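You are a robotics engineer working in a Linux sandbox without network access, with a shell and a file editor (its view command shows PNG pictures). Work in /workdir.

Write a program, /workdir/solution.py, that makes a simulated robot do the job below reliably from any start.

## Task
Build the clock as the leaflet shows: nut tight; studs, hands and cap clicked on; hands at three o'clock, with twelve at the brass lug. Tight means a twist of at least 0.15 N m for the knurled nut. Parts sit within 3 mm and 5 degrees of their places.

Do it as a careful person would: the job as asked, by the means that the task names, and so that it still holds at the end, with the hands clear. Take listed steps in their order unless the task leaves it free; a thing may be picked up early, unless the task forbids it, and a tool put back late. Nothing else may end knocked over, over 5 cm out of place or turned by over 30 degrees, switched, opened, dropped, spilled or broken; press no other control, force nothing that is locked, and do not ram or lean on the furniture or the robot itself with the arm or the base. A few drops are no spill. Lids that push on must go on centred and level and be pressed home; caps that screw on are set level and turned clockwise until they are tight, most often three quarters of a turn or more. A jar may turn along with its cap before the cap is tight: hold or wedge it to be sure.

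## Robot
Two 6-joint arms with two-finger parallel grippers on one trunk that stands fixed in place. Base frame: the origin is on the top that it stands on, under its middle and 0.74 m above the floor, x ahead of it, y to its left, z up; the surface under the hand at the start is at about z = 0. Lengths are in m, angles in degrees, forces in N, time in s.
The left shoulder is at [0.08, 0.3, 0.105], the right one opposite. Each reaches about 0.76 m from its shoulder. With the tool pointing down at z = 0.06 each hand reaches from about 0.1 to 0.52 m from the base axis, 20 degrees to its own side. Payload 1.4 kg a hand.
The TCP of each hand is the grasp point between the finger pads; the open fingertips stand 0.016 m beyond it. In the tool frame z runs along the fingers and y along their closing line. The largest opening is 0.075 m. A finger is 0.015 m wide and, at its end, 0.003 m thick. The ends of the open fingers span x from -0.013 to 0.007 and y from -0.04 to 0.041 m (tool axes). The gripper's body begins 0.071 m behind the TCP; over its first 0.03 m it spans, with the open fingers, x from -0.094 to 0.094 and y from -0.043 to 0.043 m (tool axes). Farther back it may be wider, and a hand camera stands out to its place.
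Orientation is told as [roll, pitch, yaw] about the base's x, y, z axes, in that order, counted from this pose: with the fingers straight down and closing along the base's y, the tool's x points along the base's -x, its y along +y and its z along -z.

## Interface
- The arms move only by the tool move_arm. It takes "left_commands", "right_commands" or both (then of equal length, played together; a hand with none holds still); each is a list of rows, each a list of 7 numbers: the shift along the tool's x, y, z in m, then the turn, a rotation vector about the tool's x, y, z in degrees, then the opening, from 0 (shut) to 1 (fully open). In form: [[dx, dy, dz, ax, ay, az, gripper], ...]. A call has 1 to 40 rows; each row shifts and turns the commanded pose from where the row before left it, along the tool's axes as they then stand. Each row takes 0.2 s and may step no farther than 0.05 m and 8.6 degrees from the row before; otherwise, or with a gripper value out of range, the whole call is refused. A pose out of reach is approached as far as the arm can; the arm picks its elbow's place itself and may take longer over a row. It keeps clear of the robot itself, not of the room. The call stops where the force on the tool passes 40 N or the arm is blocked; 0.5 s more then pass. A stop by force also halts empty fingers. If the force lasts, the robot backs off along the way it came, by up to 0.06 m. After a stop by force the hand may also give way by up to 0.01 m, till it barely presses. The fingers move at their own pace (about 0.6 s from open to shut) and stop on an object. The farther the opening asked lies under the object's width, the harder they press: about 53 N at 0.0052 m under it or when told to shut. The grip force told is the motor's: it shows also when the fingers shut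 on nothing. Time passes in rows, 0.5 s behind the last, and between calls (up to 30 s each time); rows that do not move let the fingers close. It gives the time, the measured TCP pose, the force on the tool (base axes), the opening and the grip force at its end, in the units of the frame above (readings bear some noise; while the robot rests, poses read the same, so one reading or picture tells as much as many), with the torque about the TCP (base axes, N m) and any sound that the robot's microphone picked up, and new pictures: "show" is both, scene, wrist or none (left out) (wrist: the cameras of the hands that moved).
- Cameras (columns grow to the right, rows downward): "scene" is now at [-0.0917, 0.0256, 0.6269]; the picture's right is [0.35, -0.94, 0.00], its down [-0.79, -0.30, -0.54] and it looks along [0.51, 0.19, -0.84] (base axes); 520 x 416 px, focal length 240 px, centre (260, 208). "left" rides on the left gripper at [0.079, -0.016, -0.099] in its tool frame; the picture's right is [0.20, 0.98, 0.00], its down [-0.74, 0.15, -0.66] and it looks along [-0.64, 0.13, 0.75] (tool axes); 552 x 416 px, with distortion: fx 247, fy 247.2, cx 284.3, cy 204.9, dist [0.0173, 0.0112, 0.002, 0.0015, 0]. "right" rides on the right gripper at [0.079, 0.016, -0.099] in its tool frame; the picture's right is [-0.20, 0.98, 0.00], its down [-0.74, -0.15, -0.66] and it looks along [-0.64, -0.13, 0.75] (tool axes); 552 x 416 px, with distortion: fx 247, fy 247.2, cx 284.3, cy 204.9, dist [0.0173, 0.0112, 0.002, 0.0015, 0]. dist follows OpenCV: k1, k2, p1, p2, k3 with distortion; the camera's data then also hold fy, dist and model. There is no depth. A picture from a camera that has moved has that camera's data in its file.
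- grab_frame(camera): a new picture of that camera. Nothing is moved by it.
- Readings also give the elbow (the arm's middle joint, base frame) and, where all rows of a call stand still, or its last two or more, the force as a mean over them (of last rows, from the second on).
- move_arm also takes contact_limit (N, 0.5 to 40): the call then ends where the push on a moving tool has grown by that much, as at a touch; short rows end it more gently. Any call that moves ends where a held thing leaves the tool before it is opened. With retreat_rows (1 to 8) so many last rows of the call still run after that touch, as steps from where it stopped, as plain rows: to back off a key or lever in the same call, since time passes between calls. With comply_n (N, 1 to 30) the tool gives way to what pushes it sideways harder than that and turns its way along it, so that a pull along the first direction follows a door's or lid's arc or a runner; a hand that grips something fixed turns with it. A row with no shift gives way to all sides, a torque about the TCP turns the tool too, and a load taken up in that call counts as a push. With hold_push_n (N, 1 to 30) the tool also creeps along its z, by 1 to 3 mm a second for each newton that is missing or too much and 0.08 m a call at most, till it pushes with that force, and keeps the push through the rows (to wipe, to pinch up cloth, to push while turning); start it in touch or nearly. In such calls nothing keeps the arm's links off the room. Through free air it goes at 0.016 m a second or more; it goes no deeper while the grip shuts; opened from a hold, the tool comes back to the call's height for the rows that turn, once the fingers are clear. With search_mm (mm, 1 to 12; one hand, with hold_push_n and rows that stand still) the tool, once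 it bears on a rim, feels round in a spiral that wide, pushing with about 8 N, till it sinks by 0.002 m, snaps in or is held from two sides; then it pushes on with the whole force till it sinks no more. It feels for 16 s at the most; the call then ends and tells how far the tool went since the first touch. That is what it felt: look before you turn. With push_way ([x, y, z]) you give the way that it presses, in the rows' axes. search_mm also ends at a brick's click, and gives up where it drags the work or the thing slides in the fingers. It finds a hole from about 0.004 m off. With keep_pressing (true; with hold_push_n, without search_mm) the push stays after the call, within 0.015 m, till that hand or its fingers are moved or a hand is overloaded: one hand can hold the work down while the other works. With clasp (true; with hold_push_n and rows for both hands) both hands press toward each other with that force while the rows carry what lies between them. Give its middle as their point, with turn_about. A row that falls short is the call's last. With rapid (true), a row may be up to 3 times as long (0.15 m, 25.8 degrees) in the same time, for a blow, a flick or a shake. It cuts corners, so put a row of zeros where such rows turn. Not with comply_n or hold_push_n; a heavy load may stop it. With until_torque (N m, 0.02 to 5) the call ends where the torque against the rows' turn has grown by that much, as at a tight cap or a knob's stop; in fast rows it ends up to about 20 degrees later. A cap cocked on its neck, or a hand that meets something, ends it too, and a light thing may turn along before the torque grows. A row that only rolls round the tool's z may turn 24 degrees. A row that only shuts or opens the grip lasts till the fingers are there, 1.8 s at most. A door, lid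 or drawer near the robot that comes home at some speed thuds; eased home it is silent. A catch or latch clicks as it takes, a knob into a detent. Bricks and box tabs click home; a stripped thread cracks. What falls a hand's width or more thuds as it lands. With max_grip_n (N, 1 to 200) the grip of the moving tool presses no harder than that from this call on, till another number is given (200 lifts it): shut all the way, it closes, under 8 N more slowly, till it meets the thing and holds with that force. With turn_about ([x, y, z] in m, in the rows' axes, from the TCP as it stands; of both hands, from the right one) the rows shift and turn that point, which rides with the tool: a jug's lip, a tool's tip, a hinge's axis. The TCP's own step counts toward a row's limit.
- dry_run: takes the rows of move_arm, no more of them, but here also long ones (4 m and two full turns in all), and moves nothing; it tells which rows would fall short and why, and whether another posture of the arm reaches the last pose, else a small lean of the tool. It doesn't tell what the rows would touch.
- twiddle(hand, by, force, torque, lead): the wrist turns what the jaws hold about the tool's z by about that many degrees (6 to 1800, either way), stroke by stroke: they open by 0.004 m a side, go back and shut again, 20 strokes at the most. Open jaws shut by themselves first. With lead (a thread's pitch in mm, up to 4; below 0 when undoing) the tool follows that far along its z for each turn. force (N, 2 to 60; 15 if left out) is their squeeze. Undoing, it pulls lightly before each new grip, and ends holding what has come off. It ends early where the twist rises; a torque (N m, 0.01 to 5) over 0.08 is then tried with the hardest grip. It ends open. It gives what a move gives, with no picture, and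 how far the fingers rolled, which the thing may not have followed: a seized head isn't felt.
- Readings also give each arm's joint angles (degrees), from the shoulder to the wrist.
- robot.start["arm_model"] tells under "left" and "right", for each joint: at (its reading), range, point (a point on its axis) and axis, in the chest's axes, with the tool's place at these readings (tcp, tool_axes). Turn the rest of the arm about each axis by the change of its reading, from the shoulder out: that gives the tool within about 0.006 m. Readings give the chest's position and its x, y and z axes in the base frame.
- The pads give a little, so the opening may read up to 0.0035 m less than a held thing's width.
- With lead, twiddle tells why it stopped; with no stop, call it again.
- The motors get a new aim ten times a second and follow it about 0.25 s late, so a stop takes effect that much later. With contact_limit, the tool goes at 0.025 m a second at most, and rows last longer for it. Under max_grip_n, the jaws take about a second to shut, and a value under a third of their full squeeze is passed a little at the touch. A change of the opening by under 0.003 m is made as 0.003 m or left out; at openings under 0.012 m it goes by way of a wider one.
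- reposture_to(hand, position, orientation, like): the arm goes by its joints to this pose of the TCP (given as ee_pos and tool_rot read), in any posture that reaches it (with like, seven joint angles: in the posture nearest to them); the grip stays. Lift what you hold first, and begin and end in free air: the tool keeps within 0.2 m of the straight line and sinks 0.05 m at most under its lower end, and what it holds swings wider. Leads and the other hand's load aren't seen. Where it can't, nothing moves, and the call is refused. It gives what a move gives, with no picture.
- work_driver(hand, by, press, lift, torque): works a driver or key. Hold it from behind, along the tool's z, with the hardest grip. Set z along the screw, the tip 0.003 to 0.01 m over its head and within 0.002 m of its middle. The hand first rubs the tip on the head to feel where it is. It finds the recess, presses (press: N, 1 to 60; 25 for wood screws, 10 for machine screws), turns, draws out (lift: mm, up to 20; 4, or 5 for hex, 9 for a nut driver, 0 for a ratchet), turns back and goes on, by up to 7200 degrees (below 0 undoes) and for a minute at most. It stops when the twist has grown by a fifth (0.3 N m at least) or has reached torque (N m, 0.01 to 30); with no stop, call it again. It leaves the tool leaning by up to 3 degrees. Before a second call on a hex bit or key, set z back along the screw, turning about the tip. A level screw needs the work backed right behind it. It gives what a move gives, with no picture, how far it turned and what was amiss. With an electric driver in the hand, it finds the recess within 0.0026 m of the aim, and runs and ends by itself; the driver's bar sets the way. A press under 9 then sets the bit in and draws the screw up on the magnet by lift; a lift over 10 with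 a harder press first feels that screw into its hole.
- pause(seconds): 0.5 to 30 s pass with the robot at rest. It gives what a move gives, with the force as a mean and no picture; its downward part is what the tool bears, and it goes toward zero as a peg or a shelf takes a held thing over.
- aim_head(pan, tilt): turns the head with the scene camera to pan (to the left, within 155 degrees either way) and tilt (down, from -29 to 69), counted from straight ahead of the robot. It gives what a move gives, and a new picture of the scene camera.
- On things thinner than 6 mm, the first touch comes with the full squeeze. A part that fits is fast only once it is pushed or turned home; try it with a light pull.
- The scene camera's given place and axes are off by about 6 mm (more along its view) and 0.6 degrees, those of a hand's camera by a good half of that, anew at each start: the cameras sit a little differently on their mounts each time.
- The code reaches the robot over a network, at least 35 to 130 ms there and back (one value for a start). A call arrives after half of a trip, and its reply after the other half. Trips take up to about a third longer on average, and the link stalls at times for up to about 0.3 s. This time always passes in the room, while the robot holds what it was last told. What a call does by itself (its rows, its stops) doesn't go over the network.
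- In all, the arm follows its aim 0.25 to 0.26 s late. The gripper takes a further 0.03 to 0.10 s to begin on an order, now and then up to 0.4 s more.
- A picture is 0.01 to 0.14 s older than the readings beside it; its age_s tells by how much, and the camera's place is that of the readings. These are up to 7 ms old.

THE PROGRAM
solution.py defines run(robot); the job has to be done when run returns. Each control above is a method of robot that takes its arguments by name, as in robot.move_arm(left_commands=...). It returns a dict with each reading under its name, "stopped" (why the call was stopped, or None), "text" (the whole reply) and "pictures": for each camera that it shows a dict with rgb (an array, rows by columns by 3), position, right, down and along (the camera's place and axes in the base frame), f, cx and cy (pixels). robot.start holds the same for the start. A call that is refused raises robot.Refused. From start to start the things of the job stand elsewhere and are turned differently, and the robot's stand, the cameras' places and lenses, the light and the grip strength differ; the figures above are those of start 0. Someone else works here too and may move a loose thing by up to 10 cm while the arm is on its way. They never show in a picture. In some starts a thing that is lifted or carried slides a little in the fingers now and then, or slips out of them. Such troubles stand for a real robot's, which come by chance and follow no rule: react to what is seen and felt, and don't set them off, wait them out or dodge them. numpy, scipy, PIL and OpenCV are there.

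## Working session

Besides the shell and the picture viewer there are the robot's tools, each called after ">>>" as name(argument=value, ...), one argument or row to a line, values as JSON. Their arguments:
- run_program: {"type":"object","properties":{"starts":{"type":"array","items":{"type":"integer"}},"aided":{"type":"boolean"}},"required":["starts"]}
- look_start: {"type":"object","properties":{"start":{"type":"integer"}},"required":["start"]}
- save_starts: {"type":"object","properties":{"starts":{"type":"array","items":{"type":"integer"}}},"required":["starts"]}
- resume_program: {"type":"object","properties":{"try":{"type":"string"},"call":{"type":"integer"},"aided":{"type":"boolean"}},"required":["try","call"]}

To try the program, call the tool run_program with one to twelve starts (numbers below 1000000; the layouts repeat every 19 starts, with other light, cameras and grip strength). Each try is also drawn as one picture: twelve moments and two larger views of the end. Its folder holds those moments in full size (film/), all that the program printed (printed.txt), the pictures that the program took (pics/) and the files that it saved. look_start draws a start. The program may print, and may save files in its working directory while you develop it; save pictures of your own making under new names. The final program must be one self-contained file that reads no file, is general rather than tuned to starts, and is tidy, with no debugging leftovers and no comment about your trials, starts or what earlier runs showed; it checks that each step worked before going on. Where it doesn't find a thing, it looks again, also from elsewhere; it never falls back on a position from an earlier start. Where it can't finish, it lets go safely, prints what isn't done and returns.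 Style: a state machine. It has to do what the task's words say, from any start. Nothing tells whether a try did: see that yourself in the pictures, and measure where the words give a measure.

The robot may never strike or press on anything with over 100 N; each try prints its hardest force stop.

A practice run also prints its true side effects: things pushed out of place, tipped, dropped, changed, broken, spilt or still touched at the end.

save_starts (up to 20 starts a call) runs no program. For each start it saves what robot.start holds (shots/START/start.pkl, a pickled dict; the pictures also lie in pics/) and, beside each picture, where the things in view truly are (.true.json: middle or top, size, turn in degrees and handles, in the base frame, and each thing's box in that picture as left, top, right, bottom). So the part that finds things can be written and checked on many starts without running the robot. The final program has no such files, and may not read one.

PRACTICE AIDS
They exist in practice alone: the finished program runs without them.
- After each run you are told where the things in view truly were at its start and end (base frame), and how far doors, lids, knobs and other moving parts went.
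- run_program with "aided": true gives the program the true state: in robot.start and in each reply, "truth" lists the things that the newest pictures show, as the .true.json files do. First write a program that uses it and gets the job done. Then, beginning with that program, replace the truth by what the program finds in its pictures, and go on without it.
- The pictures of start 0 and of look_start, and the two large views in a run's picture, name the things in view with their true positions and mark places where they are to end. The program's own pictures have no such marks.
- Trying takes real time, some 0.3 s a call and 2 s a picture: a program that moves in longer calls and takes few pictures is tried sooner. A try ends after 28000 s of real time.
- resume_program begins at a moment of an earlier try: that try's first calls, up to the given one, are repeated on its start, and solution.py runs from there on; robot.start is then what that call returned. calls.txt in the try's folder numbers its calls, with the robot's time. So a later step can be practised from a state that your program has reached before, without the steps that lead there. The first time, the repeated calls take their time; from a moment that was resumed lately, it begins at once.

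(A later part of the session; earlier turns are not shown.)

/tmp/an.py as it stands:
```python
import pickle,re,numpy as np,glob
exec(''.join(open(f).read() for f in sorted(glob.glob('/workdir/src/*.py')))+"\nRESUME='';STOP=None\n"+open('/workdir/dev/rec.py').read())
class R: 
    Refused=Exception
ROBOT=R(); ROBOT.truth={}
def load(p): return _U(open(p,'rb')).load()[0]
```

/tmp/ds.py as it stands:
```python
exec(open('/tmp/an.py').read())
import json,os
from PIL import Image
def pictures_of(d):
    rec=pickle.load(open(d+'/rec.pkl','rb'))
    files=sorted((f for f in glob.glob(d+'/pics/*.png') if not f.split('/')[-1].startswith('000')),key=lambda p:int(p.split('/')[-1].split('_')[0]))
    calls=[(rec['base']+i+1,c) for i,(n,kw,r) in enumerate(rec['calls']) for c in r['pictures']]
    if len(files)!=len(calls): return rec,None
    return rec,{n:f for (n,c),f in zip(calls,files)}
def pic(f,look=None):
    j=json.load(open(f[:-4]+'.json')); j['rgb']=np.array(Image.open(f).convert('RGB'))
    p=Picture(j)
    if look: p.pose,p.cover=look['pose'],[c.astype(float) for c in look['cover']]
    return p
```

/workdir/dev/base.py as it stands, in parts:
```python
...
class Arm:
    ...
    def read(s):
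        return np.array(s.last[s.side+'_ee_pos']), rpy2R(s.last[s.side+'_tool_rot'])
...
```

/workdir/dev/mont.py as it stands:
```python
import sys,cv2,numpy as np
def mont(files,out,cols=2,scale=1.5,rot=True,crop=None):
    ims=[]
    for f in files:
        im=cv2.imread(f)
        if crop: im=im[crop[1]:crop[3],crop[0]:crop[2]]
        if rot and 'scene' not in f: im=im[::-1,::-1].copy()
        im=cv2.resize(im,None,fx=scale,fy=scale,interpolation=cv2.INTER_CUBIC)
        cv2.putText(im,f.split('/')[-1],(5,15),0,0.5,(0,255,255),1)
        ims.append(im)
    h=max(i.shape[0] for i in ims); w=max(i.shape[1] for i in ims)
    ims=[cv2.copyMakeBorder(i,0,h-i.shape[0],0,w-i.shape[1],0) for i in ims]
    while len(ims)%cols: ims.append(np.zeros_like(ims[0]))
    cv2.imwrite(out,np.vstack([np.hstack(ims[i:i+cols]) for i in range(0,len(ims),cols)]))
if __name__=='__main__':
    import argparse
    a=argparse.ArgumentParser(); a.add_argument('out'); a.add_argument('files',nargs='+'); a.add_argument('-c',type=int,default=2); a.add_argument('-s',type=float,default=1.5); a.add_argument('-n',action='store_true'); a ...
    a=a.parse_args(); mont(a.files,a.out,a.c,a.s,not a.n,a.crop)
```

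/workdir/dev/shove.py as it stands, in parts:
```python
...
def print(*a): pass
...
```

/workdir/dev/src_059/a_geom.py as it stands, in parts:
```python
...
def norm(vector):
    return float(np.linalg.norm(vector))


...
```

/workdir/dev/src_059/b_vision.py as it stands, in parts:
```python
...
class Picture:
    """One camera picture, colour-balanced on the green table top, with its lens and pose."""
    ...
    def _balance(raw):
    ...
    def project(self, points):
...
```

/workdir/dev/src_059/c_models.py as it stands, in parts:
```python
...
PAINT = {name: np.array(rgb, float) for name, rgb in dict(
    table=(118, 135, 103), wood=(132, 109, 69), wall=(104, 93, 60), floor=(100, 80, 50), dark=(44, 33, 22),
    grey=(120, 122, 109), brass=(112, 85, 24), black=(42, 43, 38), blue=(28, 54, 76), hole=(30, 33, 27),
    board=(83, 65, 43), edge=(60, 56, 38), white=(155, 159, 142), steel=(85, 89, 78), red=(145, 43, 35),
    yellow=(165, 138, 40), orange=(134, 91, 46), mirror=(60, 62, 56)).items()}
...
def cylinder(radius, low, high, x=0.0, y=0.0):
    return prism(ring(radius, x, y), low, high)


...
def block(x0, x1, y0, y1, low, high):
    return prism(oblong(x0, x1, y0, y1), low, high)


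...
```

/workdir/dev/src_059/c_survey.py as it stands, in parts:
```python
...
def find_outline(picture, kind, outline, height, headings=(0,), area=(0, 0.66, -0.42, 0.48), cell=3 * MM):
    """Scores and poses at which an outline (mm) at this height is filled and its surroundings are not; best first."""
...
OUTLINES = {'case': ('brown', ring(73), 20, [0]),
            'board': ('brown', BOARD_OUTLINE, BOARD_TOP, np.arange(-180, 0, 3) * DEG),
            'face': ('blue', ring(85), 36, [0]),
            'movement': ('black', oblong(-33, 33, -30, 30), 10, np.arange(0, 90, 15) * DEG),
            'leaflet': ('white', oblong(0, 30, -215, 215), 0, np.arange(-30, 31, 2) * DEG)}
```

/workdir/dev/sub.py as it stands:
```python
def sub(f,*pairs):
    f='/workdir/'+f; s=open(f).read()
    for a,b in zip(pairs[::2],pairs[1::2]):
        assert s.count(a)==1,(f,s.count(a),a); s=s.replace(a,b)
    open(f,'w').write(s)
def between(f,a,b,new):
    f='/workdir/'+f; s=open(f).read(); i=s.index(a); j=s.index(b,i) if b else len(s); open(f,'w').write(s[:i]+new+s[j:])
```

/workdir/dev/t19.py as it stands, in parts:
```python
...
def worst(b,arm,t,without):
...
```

```bash
cd /workdir && nproc && cat > /tmp/w4.py <<'E'
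exec(open('/tmp/ds.py').read())
from multiprocessing import Pool
def gains(px,green):
    if green.sum()<200: return np.full(3,np.nan)
    return PAINT['table']/np.median(px[green]/px[green][:,[1]],0)/np.percentile(px[green,1],70)
def old(px):
    t=np.log(px[:,[0,2]]/px[:,[1]]); return gains(px,(px[:,1]>45)&(t.sum(1)<-0.25)&(t.max(1)<0.02)&(t.min(1)>-0.55))
def new(px,q=20,w=0.07,top=-0.08):
    t=np.log(px[:,[0,2]]/px[:,[1]]); s=t.sum(1)
    pale=(px[:,1]>45)&(s<top)&(t.max(1)<0.08)&(t.min(1)>-0.55)
    if pale.sum()<200: return np.full(3,np.nan)
    return gains(px,pale&(abs(s-np.percentile(s[pale],q))<w))
METHODS=[old,new,lambda p:new(p,30,0.07),lambda p:new(p,20,0.1),lambda p:new(p,30,0.1,-0.05)]
CASTS=np.exp(np.array([(0,0,0),(0.05,0,0.07),(-0.05,0,-0.07),(0.1,0,-0.1),(-0.1,0,0.1)]))
def job(d):
    out=[]
    for cam in ('left','right','scene'):
        fs=sorted(glob.glob(d+'/pics/*_%s.png'%cam)); fs=fs[::max(1,len(fs)//14)]
        if len(fs)<2: continue
        G=[]
        for f in fs:
            raw=np.array(Image.open(f).convert('RGB'),np.float32)
            G.append([[np.log(m(cv2.blur(np.minimum(raw*c.astype(np.float32),255),(5,5))[::4,::4].reshape(-1,3)+1)*c) for m in METHODS] for c in CASTS])
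        out.append((d,cam,fs,np.array(G)))
    return out
ds=[d for d in sorted(glob.glob('/workdir/runs/0*')) if d.split('/')[-1][:3] in ('027','028','032','034','037','038','041','043','047','051','059')]
with Pool(4) as P: res=sum(P.map(job,ds),[])
pickle.dump(res,open('/tmp/w4.pkl','wb'))
for cam in ('left','right','scene'):
    G=np.concatenate([g for d,c,f,g in res if c==cam]); print(cam,len(G))
    for mi in range(len(METHODS)):
        dev=G[:,:,mi]-G[:,[0],1]; T=np.concatenate([ (g[:,:,mi,[0,2]]-g[:,:,mi,[1]])-np.nanmedian(g[:,0,1,[0,2]]-g[:,0,1,[1]],0) for d,c,f,g in res if c==cam])
        print(' m',mi,'none',np.isnan(G[:,:,mi,0]).sum(0),'tint err 99%/max',np.nanpercentile(abs(T).max(2),99,axis=0).round(3),np.nanmax(abs(T).max(2),0).round(2),'| level vs old: med %.3f 99%% %.3f'%(np.nanmedian(G[:,0,mi,1]-G[:,0,0,1]),np.nanpercentile(abs(G[:,0,mi,1]-G[:,0,0,1]),99)))
E
time python /tmp/w4.py 2>&1 | grep -v Warn
```

```text
2
left 2024
 m 0 none [  16 1797    0  297   16] tint err 99%/max [0.02 0.04 0.03 0.43 0.02] [0.03 0.05 0.04 0.5  0.03] | level vs old: med 0.000 99% 0.000
 m 1 none [ 0  1  0 40  0] tint err 99%/max [0.02 0.02 0.02 0.02 0.02] [0.03 0.03 0.03 0.52 0.03] | level vs old: med -0.000 99% 0.098
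 m 2 none [ 0  1  0 38  0] tint err 99%/max [0.02 0.02 0.02 0.02 0.02] [0.1  0.03 0.14 0.43 0.1 ] | level vs old: med -0.000 99% 0.105
 m 3 none [ 0  1  0 38  0] tint err 99%/max [0.02 0.02 0.02 0.02 0.02] [0.03 0.03 0.03 0.51 0.03] | level vs old: med 0.000 99% 0.113
 m 4 none [ 0  0  0 28  0] tint err 99%/max [0.02 0.02 0.02 0.03 0.02] [0.12 0.03 0.14 0.46 0.12] | level vs old: med 0.000 99% 0.117
right 2374
 m 0 none [  16 2163    0  591   16] tint err 99%/max [0.03 0.05 0.05 0.27 0.02] [0.05 0.05 0.08 0.37 0.05] | level vs old: med 0.000 99% 0.000
 m 1 none [ 0  0  0 22  0] tint err 99%/max [0.03 0.02 0.05 0.02 0.03] [0.07 0.04 0.08 0.18 0.07] | level vs old: med -0.000 99% 0.160
 m 2 none [ 0  0  0 22  0] tint err 99%/max [0.04 0.02 0.07 0.04 0.05] [0.08 0.07 0.09 0.17 0.08] | level vs old: med -0.000 99% 0.249
 m 3 none [ 0  0  0 22  0] tint err 99%/max [0.03 0.03 0.05 0.04 0.03] [0.07 0.06 0.08 0.17 0.07] | level vs old: med -0.000 99% 0.248
 m 4 none [ 0  0  0 21  0] tint err 99%/max [0.05 0.03 0.07 0.05 0.06] [0.08 0.08 0.09 0.17 0.08] | level vs old: med -0.000 99% 0.284
scene 345
 m 0 none [  0 301   0  74   0] tint err 99%/max [0.02 0.04 0.02 0.02 0.03] [0.03 0.04 0.03 0.02 0.03] | level vs old: med 0.000 99% 0.000
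 m 1 none [0 0 0 0 0] tint err 99%/max [0.01 0.01 0.01 0.01 0.01] [0.01 0.01 0.01 0.01 0.01] | level vs old: med -0.002 99% 0.197
 m 2 none [0 0 0 0 0] tint err 99%/max [0.01 0.01 0.12 0.01 0.01] [0.04 0.01 0.14 0.01 0.04] | level vs old: med -0.004 99% 0.240
 m 3 none [0 0 0 0 0] tint err 99%/max [0.01 0.01 0.01 0.01 0.01] [0.01 0.01 0.01 0.01 0.01] | level vs old: med -0.007 99% 0.230
 m 4 none [0 0 0 0 0] tint err 99%/max [0.01 0.01 0.14 0.01 0.01] [0.04 0.01 0.14 0.01 0.04] | level vs old: med -0.005 99% 0.233
real	4m0.256s
user	6m39.445s
sys	1m12.190s
```

```bash
cd /workdir && python - <<'E' 2>&1 | grep -v Warn
import pickle,numpy as np
from PIL import Image
res=pickle.load(open('/tmp/w4.pkl','rb')); worst=[]
for d,c,fs,g in res:
    dv=g[:,0,1,1]-g[:,0,0,1]; t=np.log(np.array([118,103])/135)-np.nanmedian(g[:,0,1,[0,2]]-g[:,0,1,[1]],0)
    if np.nanmax(abs(np.nan_to_num(dv)))>0.08: print(d.split('/')[-1],c,'sum %.2f'%t.sum(),'n',(abs(dv)>0.08).sum(),'of',len(dv),'range',np.nanmin(dv).round(2),np.nanmax(dv).round(2),'| sd of level old/new',np.nanstd(g[:,0,0,1]).round(3),np.nanstd(g[:,0,1,1]).round(3))
    for f,x in zip(fs,dv):
        if x>0.06: worst.append((round(x,2),f[14:]))
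print(sorted(worst)[::-1][:10])
E
```

```text
027_start12 right sum -0.25 n 3 of 10 range -0.16 0.0 | sd of level old/new 0.072 0.071
027_start12 scene sum -0.22 n 2 of 2 range -0.31 -0.17 | sd of level old/new 0.004 0.076
027_start16 left sum -0.29 n 1 of 15 range -0.11 0.0 | sd of level old/new 0.087 0.104
027_start16 right sum -0.27 n 1 of 8 range -0.1 0.0 | sd of level old/new 0.07 0.074
027_start16 scene sum -0.29 n 1 of 8 range -0.1 -0.03 | sd of level old/new 0.012 0.036
027_start5 scene sum -0.30 n 1 of 3 range -0.11 -0.04 | sd of level old/new 0.007 0.041
027_start7 right sum -0.33 n 1 of 13 range -0.28 0.03 | sd of level old/new 0.071 0.08
027_start8 left sum -0.26 n 1 of 14 range -0.09 0.0 | sd of level old/new 0.08 0.079
027_start8 right sum -0.28 n 2 of 15 range -0.12 0.0 | sd of level old/new 0.066 0.087
027_start8 scene sum -0.26 n 1 of 8 range -0.17 -0.07 | sd of level old/new 0.014 0.023
028_start10 left sum -0.28 n 1 of 17 range -0.08 0.01 | sd of level old/new 0.043 0.051
028_start16 right sum -0.27 n 1 of 16 range -0.1 0.0 | sd of level old/new 0.065 0.068
028_start16 scene sum -0.29 n 1 of 8 range -0.1 -0.02 | sd of level old/new 0.012 0.037
028_start5 scene sum -0.30 n 1 of 3 range -0.11 -0.04 | sd of level old/new 0.007 0.038
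028_start7 right sum -0.33 n 3 of 20 range -0.18 0.09 | sd of level old/new 0.053 0.052
032_start19 right sum -0.27 n 9 of 22 range -0.14 0.0 | sd of level old/new 0.104 0.096
032_start25 right sum -0.25 n 15 of 23 range -0.17 -0.01 | sd of level old/new 0.047 0.067
032_start25 scene sum -0.26 n 1 of 2 range -0.12 -0.06 | sd of level old/new 0.006 0.037
032_start26 right sum -0.25 n 12 of 20 range -0.5 -0.02 | sd of level old/new 0.107 0.065
032_start36 right sum -0.32 n 1 of 16 range -0.13 0.06 | sd of level old/new 0.063 0.075
034_start27 right sum -0.30 n 1 of 27 range -0.12 0.0 | sd of level old/new 0.081 0.072
034_start33 left sum -0.27 n 1 of 16 range -0.15 0.0 | sd of level old/new 0.064 0.065
037_start40 left sum -0.25 n 1 of 15 range -0.1 0.0 | sd of level old/new 0.037 0.036
037_start40 right sum -0.21 n 3 of 19 range -0.25 -0.16 | sd of level old/new 0.143 0.104
037_start40 scene sum -0.24 n 2 of 2 range -0.25 -0.14 | sd of level old/new 0.001 0.056
037_start42 scene sum -0.30 n 1 of 2 range -0.1 -0.03 | sd of level old/new 0.006 0.042
037_start46 right sum -0.27 n 2 of 19 range -0.13 0.0 | sd of level old/new 0.058 0.043
037_start47 right sum -0.26 n 1 of 25 range -0.13 0.0 | sd of level old/new 0.103 0.084
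037_start50 right sum -0.25 n 7 of 11 range -0.28 0.0 | sd of level old/new 0.057 0.098
038_start45 right sum -0.30 n 1 of 20 range -0.31 0.0 | sd of level old/new 0.067 0.079
038_start46 right sum -0.28 n 9 of 27 range -0.15 0.0 | sd of level old/new 0.067 0.085
038_start57 right sum -0.29 n 1 of 25 range -0.1 0.0 | sd of level old/new 0.089 0.077
038_start58 left sum -0.25 n 2 of 14 range -0.16 0.0 | sd of level old/new 0.059 0.059
038_start58 right sum -0.24 n 13 of 18 range -0.24 -0.02 | sd of level old/new 0.055 0.078
038_start58 scene sum -0.28 n 1 of 2 range -0.11 -0.03 | sd of level old/new 0.012 0.051
041_start55 right sum -0.28 n 1 of 19 range -0.14 0.0 | sd of level old/new 0.099 0.08
041_start62 left sum -0.26 n 3 of 15 range -0.19 0.0 | sd of level old/new 0.066 0.071
041_start64 right sum -0.29 n 1 of 20 range -0.36 0.0 | sd of level old/new 0.104 0.06
041_start64 scene sum -0.30 n 1 of 2 range -0.09 -0.03 | sd of level old/new 0.017 0.044
041_start65 right sum -0.31 n 1 of 27 range -0.19 0.0 | sd of level old/new 0.072 0.07
041_start66 left sum -0.26 n 1 of 15 range -0.1 0.01 | sd of level old/new 0.066 0.061
041_start67 left sum -0.26 n 2 of 15 range -0.1 -0.0 | sd of level old/new 0.058 0.054
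041_start68 right sum -0.28 n 4 of 19 range -0.11 0.0 | sd of level old/new 0.053 0.064
041_start69 right sum -0.28 n 1 of 15 range -0.11 0.0 | sd of level old/new 0.093 0.082
041_start69 scene sum -0.28 n 1 of 2 range -0.11 -0.06 | sd of level old/new 0.017 0.045
043_start71 scene sum -0.28 n 1 of 8 range -0.18 -0.05 | sd of level old/new 0.026 0.03
043_start73 right sum -0.27 n 1 of 26 range -0.09 0.0 | sd of level old/new 0.062 0.066
043_start73 scene sum -0.26 n 1 of 2 range -0.09 -0.05 | sd of level old/new 0.012 0.032
043_start74 left sum -0.25 n 2 of 15 range -0.13 -0.0 | sd of level old/new 0.04 0.058
043_start74 right sum -0.27 n 2 of 18 range -0.12 0.0 | sd of level old/new 0.068 0.065
043_start74 scene sum -0.26 n 1 of 2 range -0.12 -0.05 | sd of level old/new 0.01 0.045
043_start75 right sum -0.27 n 1 of 14 range -0.1 0.0 | sd of level old/new 0.066 0.079
043_start76 scene sum -0.28 n 1 of 2 range -0.12 -0.06 | sd of level old/new 0.012 0.04
043_start80 left sum -0.26 n 4 of 16 range -0.15 -0.0 | sd of level old/new 0.06 0.077
043_start80 right sum -0.29 n 1 of 15 range -0.08 0.0 | sd of level old/new 0.086 0.094
043_start80 scene sum -0.28 n 1 of 2 range -0.12 -0.07 | sd of level old/new 0.016 0.041
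047_start101 scene sum -0.29 n 1 of 2 range -0.1 -0.03 | sd of level old/new 0.017 0.049
047_start102 scene sum -0.24 n 2 of 2 range -0.23 -0.15 | sd of level old/new 0.004 0.047
047_start103 right sum -0.32 n 1 of 27 range -0.18 0.05 | sd of level old/new 0.057 0.066
047_start104 left sum -0.26 n 2 of 15 range -0.1 -0.01 | sd of level old/new 0.055 0.066
047_start104 right sum -0.27 n 1 of 23 range -0.1 0.0 | sd of level old/new 0.05 0.048
047_start107 right sum -0.28 n 1 of 15 range -0.11 0.0 | sd of level old/new 0.082 0.076
047_start110 left sum -0.27 n 1 of 14 range -0.13 0.02 | sd of level old/new 0.064 0.049
051_start112 left sum -0.24 n 12 of 15 range -0.15 -0.05 | sd of level old/new 0.041 0.041
051_start112 right sum -0.30 n 1 of 18 range -0.2 0.0 | sd of level old/new 0.081 0.05
051_start113 right sum -0.28 n 1 of 16 range -0.08 0.0 | sd of level old/new 0.051 0.065
051_start114 right sum -0.27 n 2 of 22 range -0.09 0.0 | sd of level old/new 0.099 0.102
051_start114 scene sum -0.28 n 1 of 2 range -0.1 -0.04 | sd of level old/new 0.023 0.052
051_start119 right sum -0.35 n 1 of 14 range -0.0 0.14 | sd of level old/new 0.083 0.097
051_start121 right sum -0.26 n 7 of 20 range -0.14 0.0 | sd of level old/new 0.071 0.077
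051_start121 scene sum -0.28 n 2 of 2 range -0.11 -0.11 | sd of level old/new 0.003 0.005
051_start122 right sum -0.32 n 1 of 27 range -0.09 0.04 | sd of level old/new 0.077 0.074
059_start138 left sum -0.28 n 1 of 16 range -0.08 0.0 | sd of level old/new 0.074 0.079
059_start138 right sum -0.30 n 1 of 14 range -0.09 0.0 | sd of level old/new 0.094 0.08
059_start139 right sum -0.28 n 2 of 23 range -0.09 0.0 | sd of level old/new 0.066 0.074
059_start139 scene sum -0.25 n 2 of 2 range -0.21 -0.13 | sd of level old/new 0.006 0.035
059_start140 right sum -0.32 n 1 of 20 range -0.27 0.03 | sd of level old/new 0.07 0.056
059_start141 right sum -0.30 n 1 of 27 range -0.13 0.0 | sd of level old/new 0.055 0.049
[(np.float64(0.14), '051_start119/pics/102_right.png'), (np.float64(0.09), '028_start7/pics/676_right.png'), (np.float64(0.09), '028_start7/pics/670_right.png'), (np.float64(0.08), '059_start137/pics/073_left.png'), (np.float64(0.08), '037_start41/pics/689_right.png'), (np.float64(0.08), '028_start17/pics/009_right.png'), (np.float64(0.07), '047_start108/pics/498_left.png'), (np.float64(0.07), '041_start60/pics/749_right.png'), (np.float64(0.07), '034_start34/pics/582_left.png'), (np.float64(0.06), '028_start17/pics/640_right.png')]
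```

```bash
cd /workdir && python - <<'E'
exec(open('dev/sub.py').read())
between('src/b_vision.py', '    def _balance(raw):', '    def project(', '''    def _balance(raw):
        """Gains that give the table its own colour. Whatever the camera's cast, it is the greenest pale surface."""
        pixels = cv2.blur(raw, (5, 5))[::4, ::4].reshape(-1, 3) + 1
        tint = np.log(pixels[:, [0, 2]] / pixels[:, [1]])
        greenness = -tint.sum(1)
        pale = (pixels[:, 1] > 45) & (greenness > 0.08) & (tint.max(1) < 0.08) & (tint.min(1) > -0.55)
        table = pixels[pale & (abs(greenness - np.percentile(greenness[pale], 80)) < 0.07)] if pale.any() else []
        if len(table) < 200:
            return np.ones(3, np.float32)
        return (PAINT['table'] / np.median(table / table[:, [1]], 0) / np.percentile(table[:, 1], 70)).astype(np.float32)

''')
E
python /tmp/w2.py; cat > /tmp/w5.py <<'E'
exec(open('/tmp/ds.py').read())
from multiprocessing import Pool
NEW=Picture._balance
def OLD(raw):
    px=cv2.blur(raw,(5,5))[::4,::4].reshape(-1,3)+1; t=np.log(px[:,[0,2]]/px[:,[1]]); g=(px[:,1]>45)&(t.sum(1)<-0.25)&(t.max(1)<0.02)&(t.min(1)>-0.55)
    if g.sum()<200: return np.ones(3,np.float32)
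    return (PAINT['table']/np.median(px[g]/px[g][:,[1]],0)/np.percentile(px[g,1],70)).astype(np.float32)
def job(d):
    f=sorted(glob.glob(d+'/pics/00[1-9]_scene.png'))
    if not f: return None
    r=[]
    for b in (OLD,NEW):
        Picture._balance=staticmethod(b); p=pic(f[0]); p.cover=[np.vstack([cylinder(55,0,20),block(-200,0,-45,45,0,1)])]+[np.array([0.08,y,0])+block(-60,55,-110,110,0,30) for y in (0.3,-0.3)]
        r.append({n:[(s,*q[:2,3]) for s,q in find_outline(p,*h)] for n,h in OUTLINES.items()})
    return d.split('/')[-1],r
if __name__=='__main__':
    ds=[d for d in sorted(glob.glob('/workdir/runs/0*')) if d.split('/')[-1][:3] in ('027','028','032','034','037','038','041','043','047','051','059')]
    with Pool(2) as P: res=[r for r in P.map(job,ds) if r]
    for n in OUTLINES:
        o=np.array([r[0][n][0] for d,r in res]); w=np.array([r[1][n][0] for d,r in res]); mv=np.linalg.norm(o[:,1:]-w[:,1:],axis=1)
        print(n,len(o),'old',np.percentile(o[:,0],[0,5,50]).round(2),'new',np.percentile(w[:,0],[0,5,50]).round(2),'moved',[(res[i][0],round(mv[i],3),o[i].round(2).tolist(),w[i].round(2).tolist()) for i in np.where(mv>0.009)[0]][:6])
E
time python /tmp/w5.py
```

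```text
label 0 91  cov med red blue grey even.1 even.15 even.25 wide
[[  0.13  95.    -0.06  -0.1    0.56   0.1    0.16   0.26   0.29]
 [  0.16  98.65  -0.05  -0.09   0.58   0.12   0.18   0.28   0.33]
 [  0.21 103.79  -0.04  -0.08   0.63   0.16   0.22   0.34   0.38]
 [  0.27 110.82  -0.04  -0.06   0.7    0.2    0.28   0.41   0.44]
 [  0.32 115.97  -0.04  -0.06   0.72   0.24   0.32   0.45   0.51]]
label 1 97  cov med red blue grey even.1 even.15 even.25 wide
[[ 0.66 54.66 -0.01 -0.19  0.76  0.38  0.49  0.61  0.7 ]
 [ 0.67 56.25 -0.01 -0.18  0.77  0.44  0.52  0.64  0.71]
 [ 0.7  61.98  0.01 -0.17  0.79  0.53  0.61  0.66  0.72]
 [ 0.72 65.96  0.02 -0.14  0.81  0.59  0.65  0.69  0.75]
 [ 0.73 70.16  0.02 -0.14  0.82  0.6   0.65  0.7   0.76]]
[[ 0.68 66.09 -0.   -0.17  0.78  0.57  0.63  0.67  0.72]
 [ 0.73 75.18 -0.   -0.15  0.79  0.58  0.69  0.74  0.76]
 [ 0.69 73.7  -0.01 -0.17  0.78  0.6   0.66  0.69  0.71]
 [ 0.7  71.79 -0.   -0.16  0.78  0.57  0.66  0.7   0.72]
 [ 0.69 72.98 -0.01 -0.16  0.79  0.56  0.65  0.69  0.73]
 [ 0.76 75.65 -0.01 -0.15  0.82  0.59  0.71  0.77  0.79]]
case 130 old [0.69 0.72 0.8 ] new [0.69 0.72 0.8 ] moved []
board 130 old [0.83 0.87 0.9 ] new [0.83 0.87 0.9 ] moved []
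face 130 old [0.44 0.46 0.49] new [0.44 0.46 0.49] moved []
movement 130 old [0.4  0.46 0.53] new [0.4  0.45 0.54] moved [('037_start40', np.float64(0.432), [0.47, 0.47, -0.1], [0.51, 0.32, 0.31])]
leaflet 130 old [0.5  0.52 0.56] new [0.5  0.52 0.56] moved []
real	1m26.113s
user	2m40.694s
sys	0m4.407s
```

View /tmp/ends_059.png

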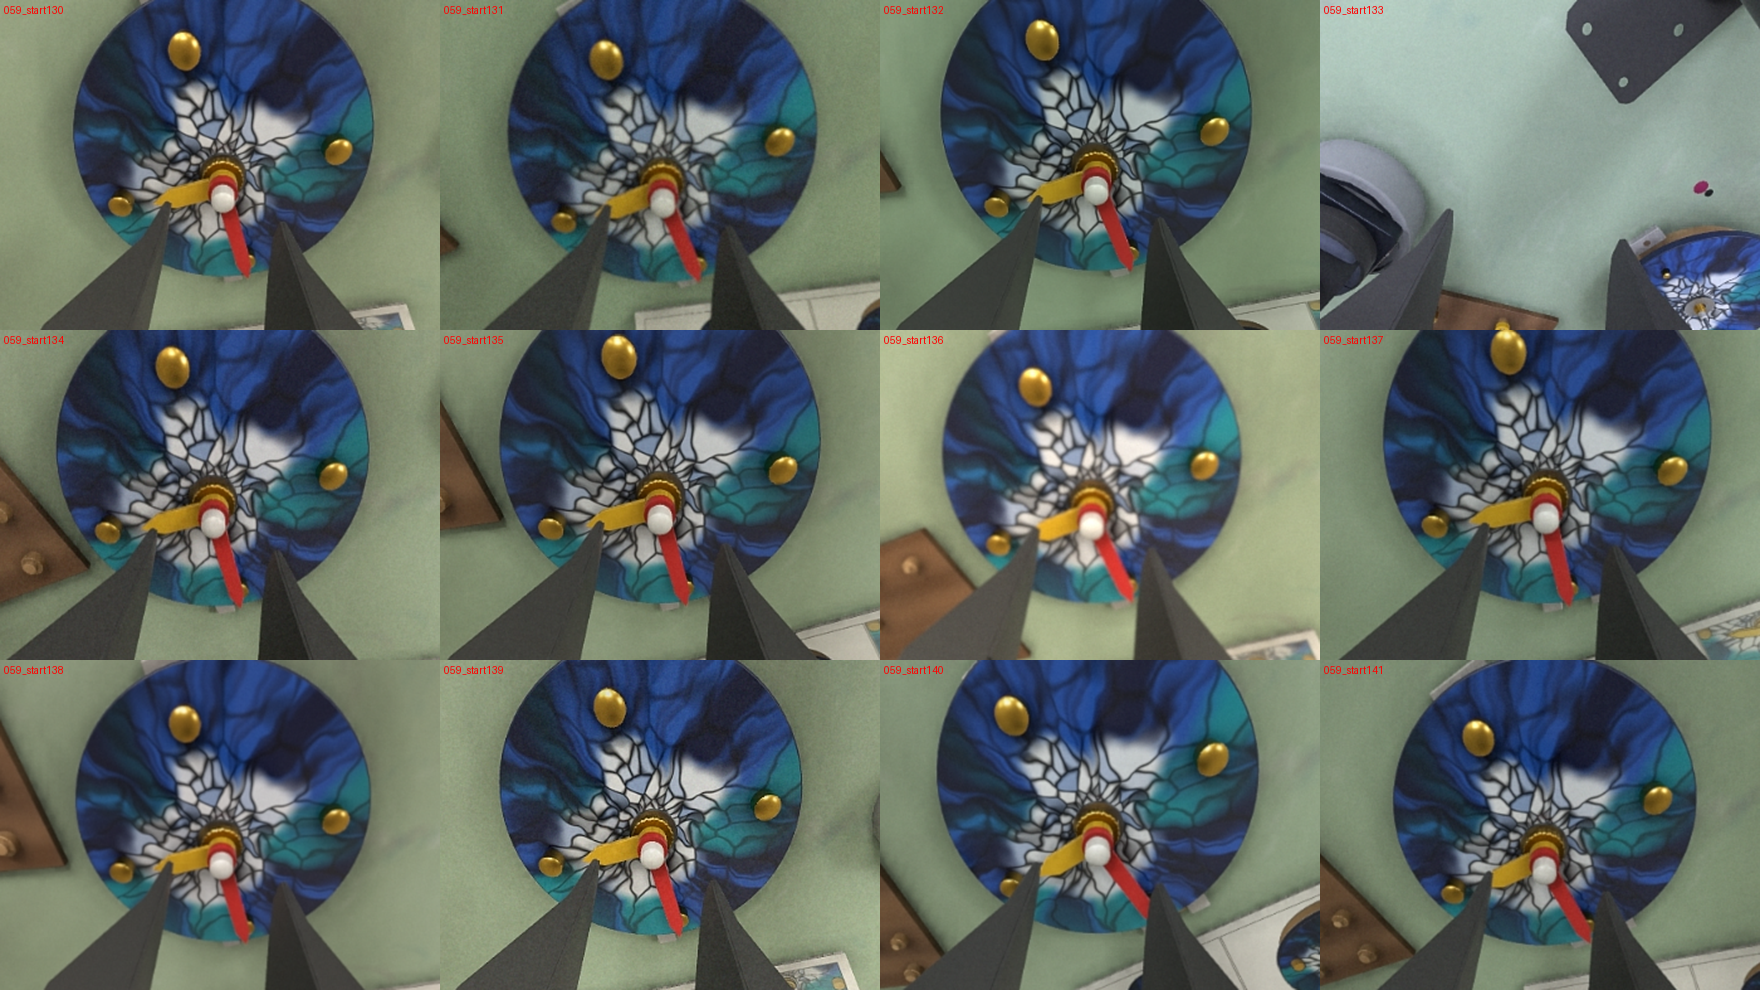

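```bash
cd /workdir && ls runs/059_start131/pics/*scene.png; ls runs/059_start131/pics | grep png | sed -n 4,24p | tr '\n' ' '; P=runs/059_start131/pics; python dev/mont.py /tmp/m.png $(ls $P/*scene.png | sed -n 2,3p) -c 2 -s 1.6 --crop 90 30 430 270
```

```text
runs/059_start131/pics/000_scene.png
runs/059_start131/pics/004_scene.png
runs/059_start131/pics/049_scene.png
004_scene.png 007_left.png 009_left.png 012_left.png 014_left.png 018_right.png 021_right.png 024_right.png 026_right.png 029_right.png 035_left.png 040_right.png 043_right.png 049_scene.png 051_right.png 054_right.png 062_right.png 065_right.png 079_left.png 085_left.png 092_left.png 
```

View /tmp/m.png

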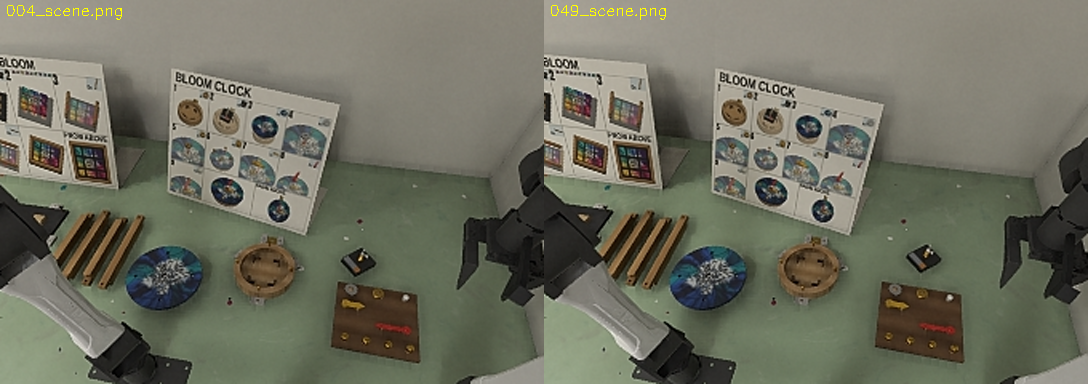

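```bash
cd /workdir && python dev/final.py
```

```text
long 136 121 return (PAINT['table'] / np.median(table / table[:, [1]], 0) / np.perc
once: []
2072 lines
```

```bash
cd /workdir && python - <<'E'
exec(open('dev/sub.py').read())
sub('src/b_vision.py', """        return (PAINT['table'] / np.median(table / table[:, [1]], 0) / np.percentile(table[:, 1], 70)).astype(np.float32)
""", """        colour = np.median(table / table[:, [1]], 0) * np.percentile(table[:, 1], 70)
        return (PAINT['table'] / colour).astype(np.float32)
""")
E
python dev/final.py && cp solution.py dev/final_060.py && cp -r src dev/src_060 && sed -n 124,139p solution.py
```

```text
once: []
2073 lines
        self._slopes = None

    @staticmethod
    def _balance(raw):
        """Gains that give the table its own colour. Whatever the camera's cast, it is the greenest pale surface."""
        pixels = cv2.blur(raw, (5, 5))[::4, ::4].reshape(-1, 3) + 1
        tint = np.log(pixels[:, [0, 2]] / pixels[:, [1]])
        greenness = -tint.sum(1)
        pale = (pixels[:, 1] > 45) & (greenness > 0.08) & (tint.max(1) < 0.08) & (tint.min(1) > -0.55)
        table = pixels[pale & (abs(greenness - np.percentile(greenness[pale], 80)) < 0.07)] if pale.any() else []
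        if len(table) < 200:
            return np.ones(3, np.float32)
        colour = np.median(table / table[:, [1]], 0) * np.percentile(table[:, 1], 70)
        return (PAINT['table'] / colour).astype(np.float32)

    def project(self, points):
```

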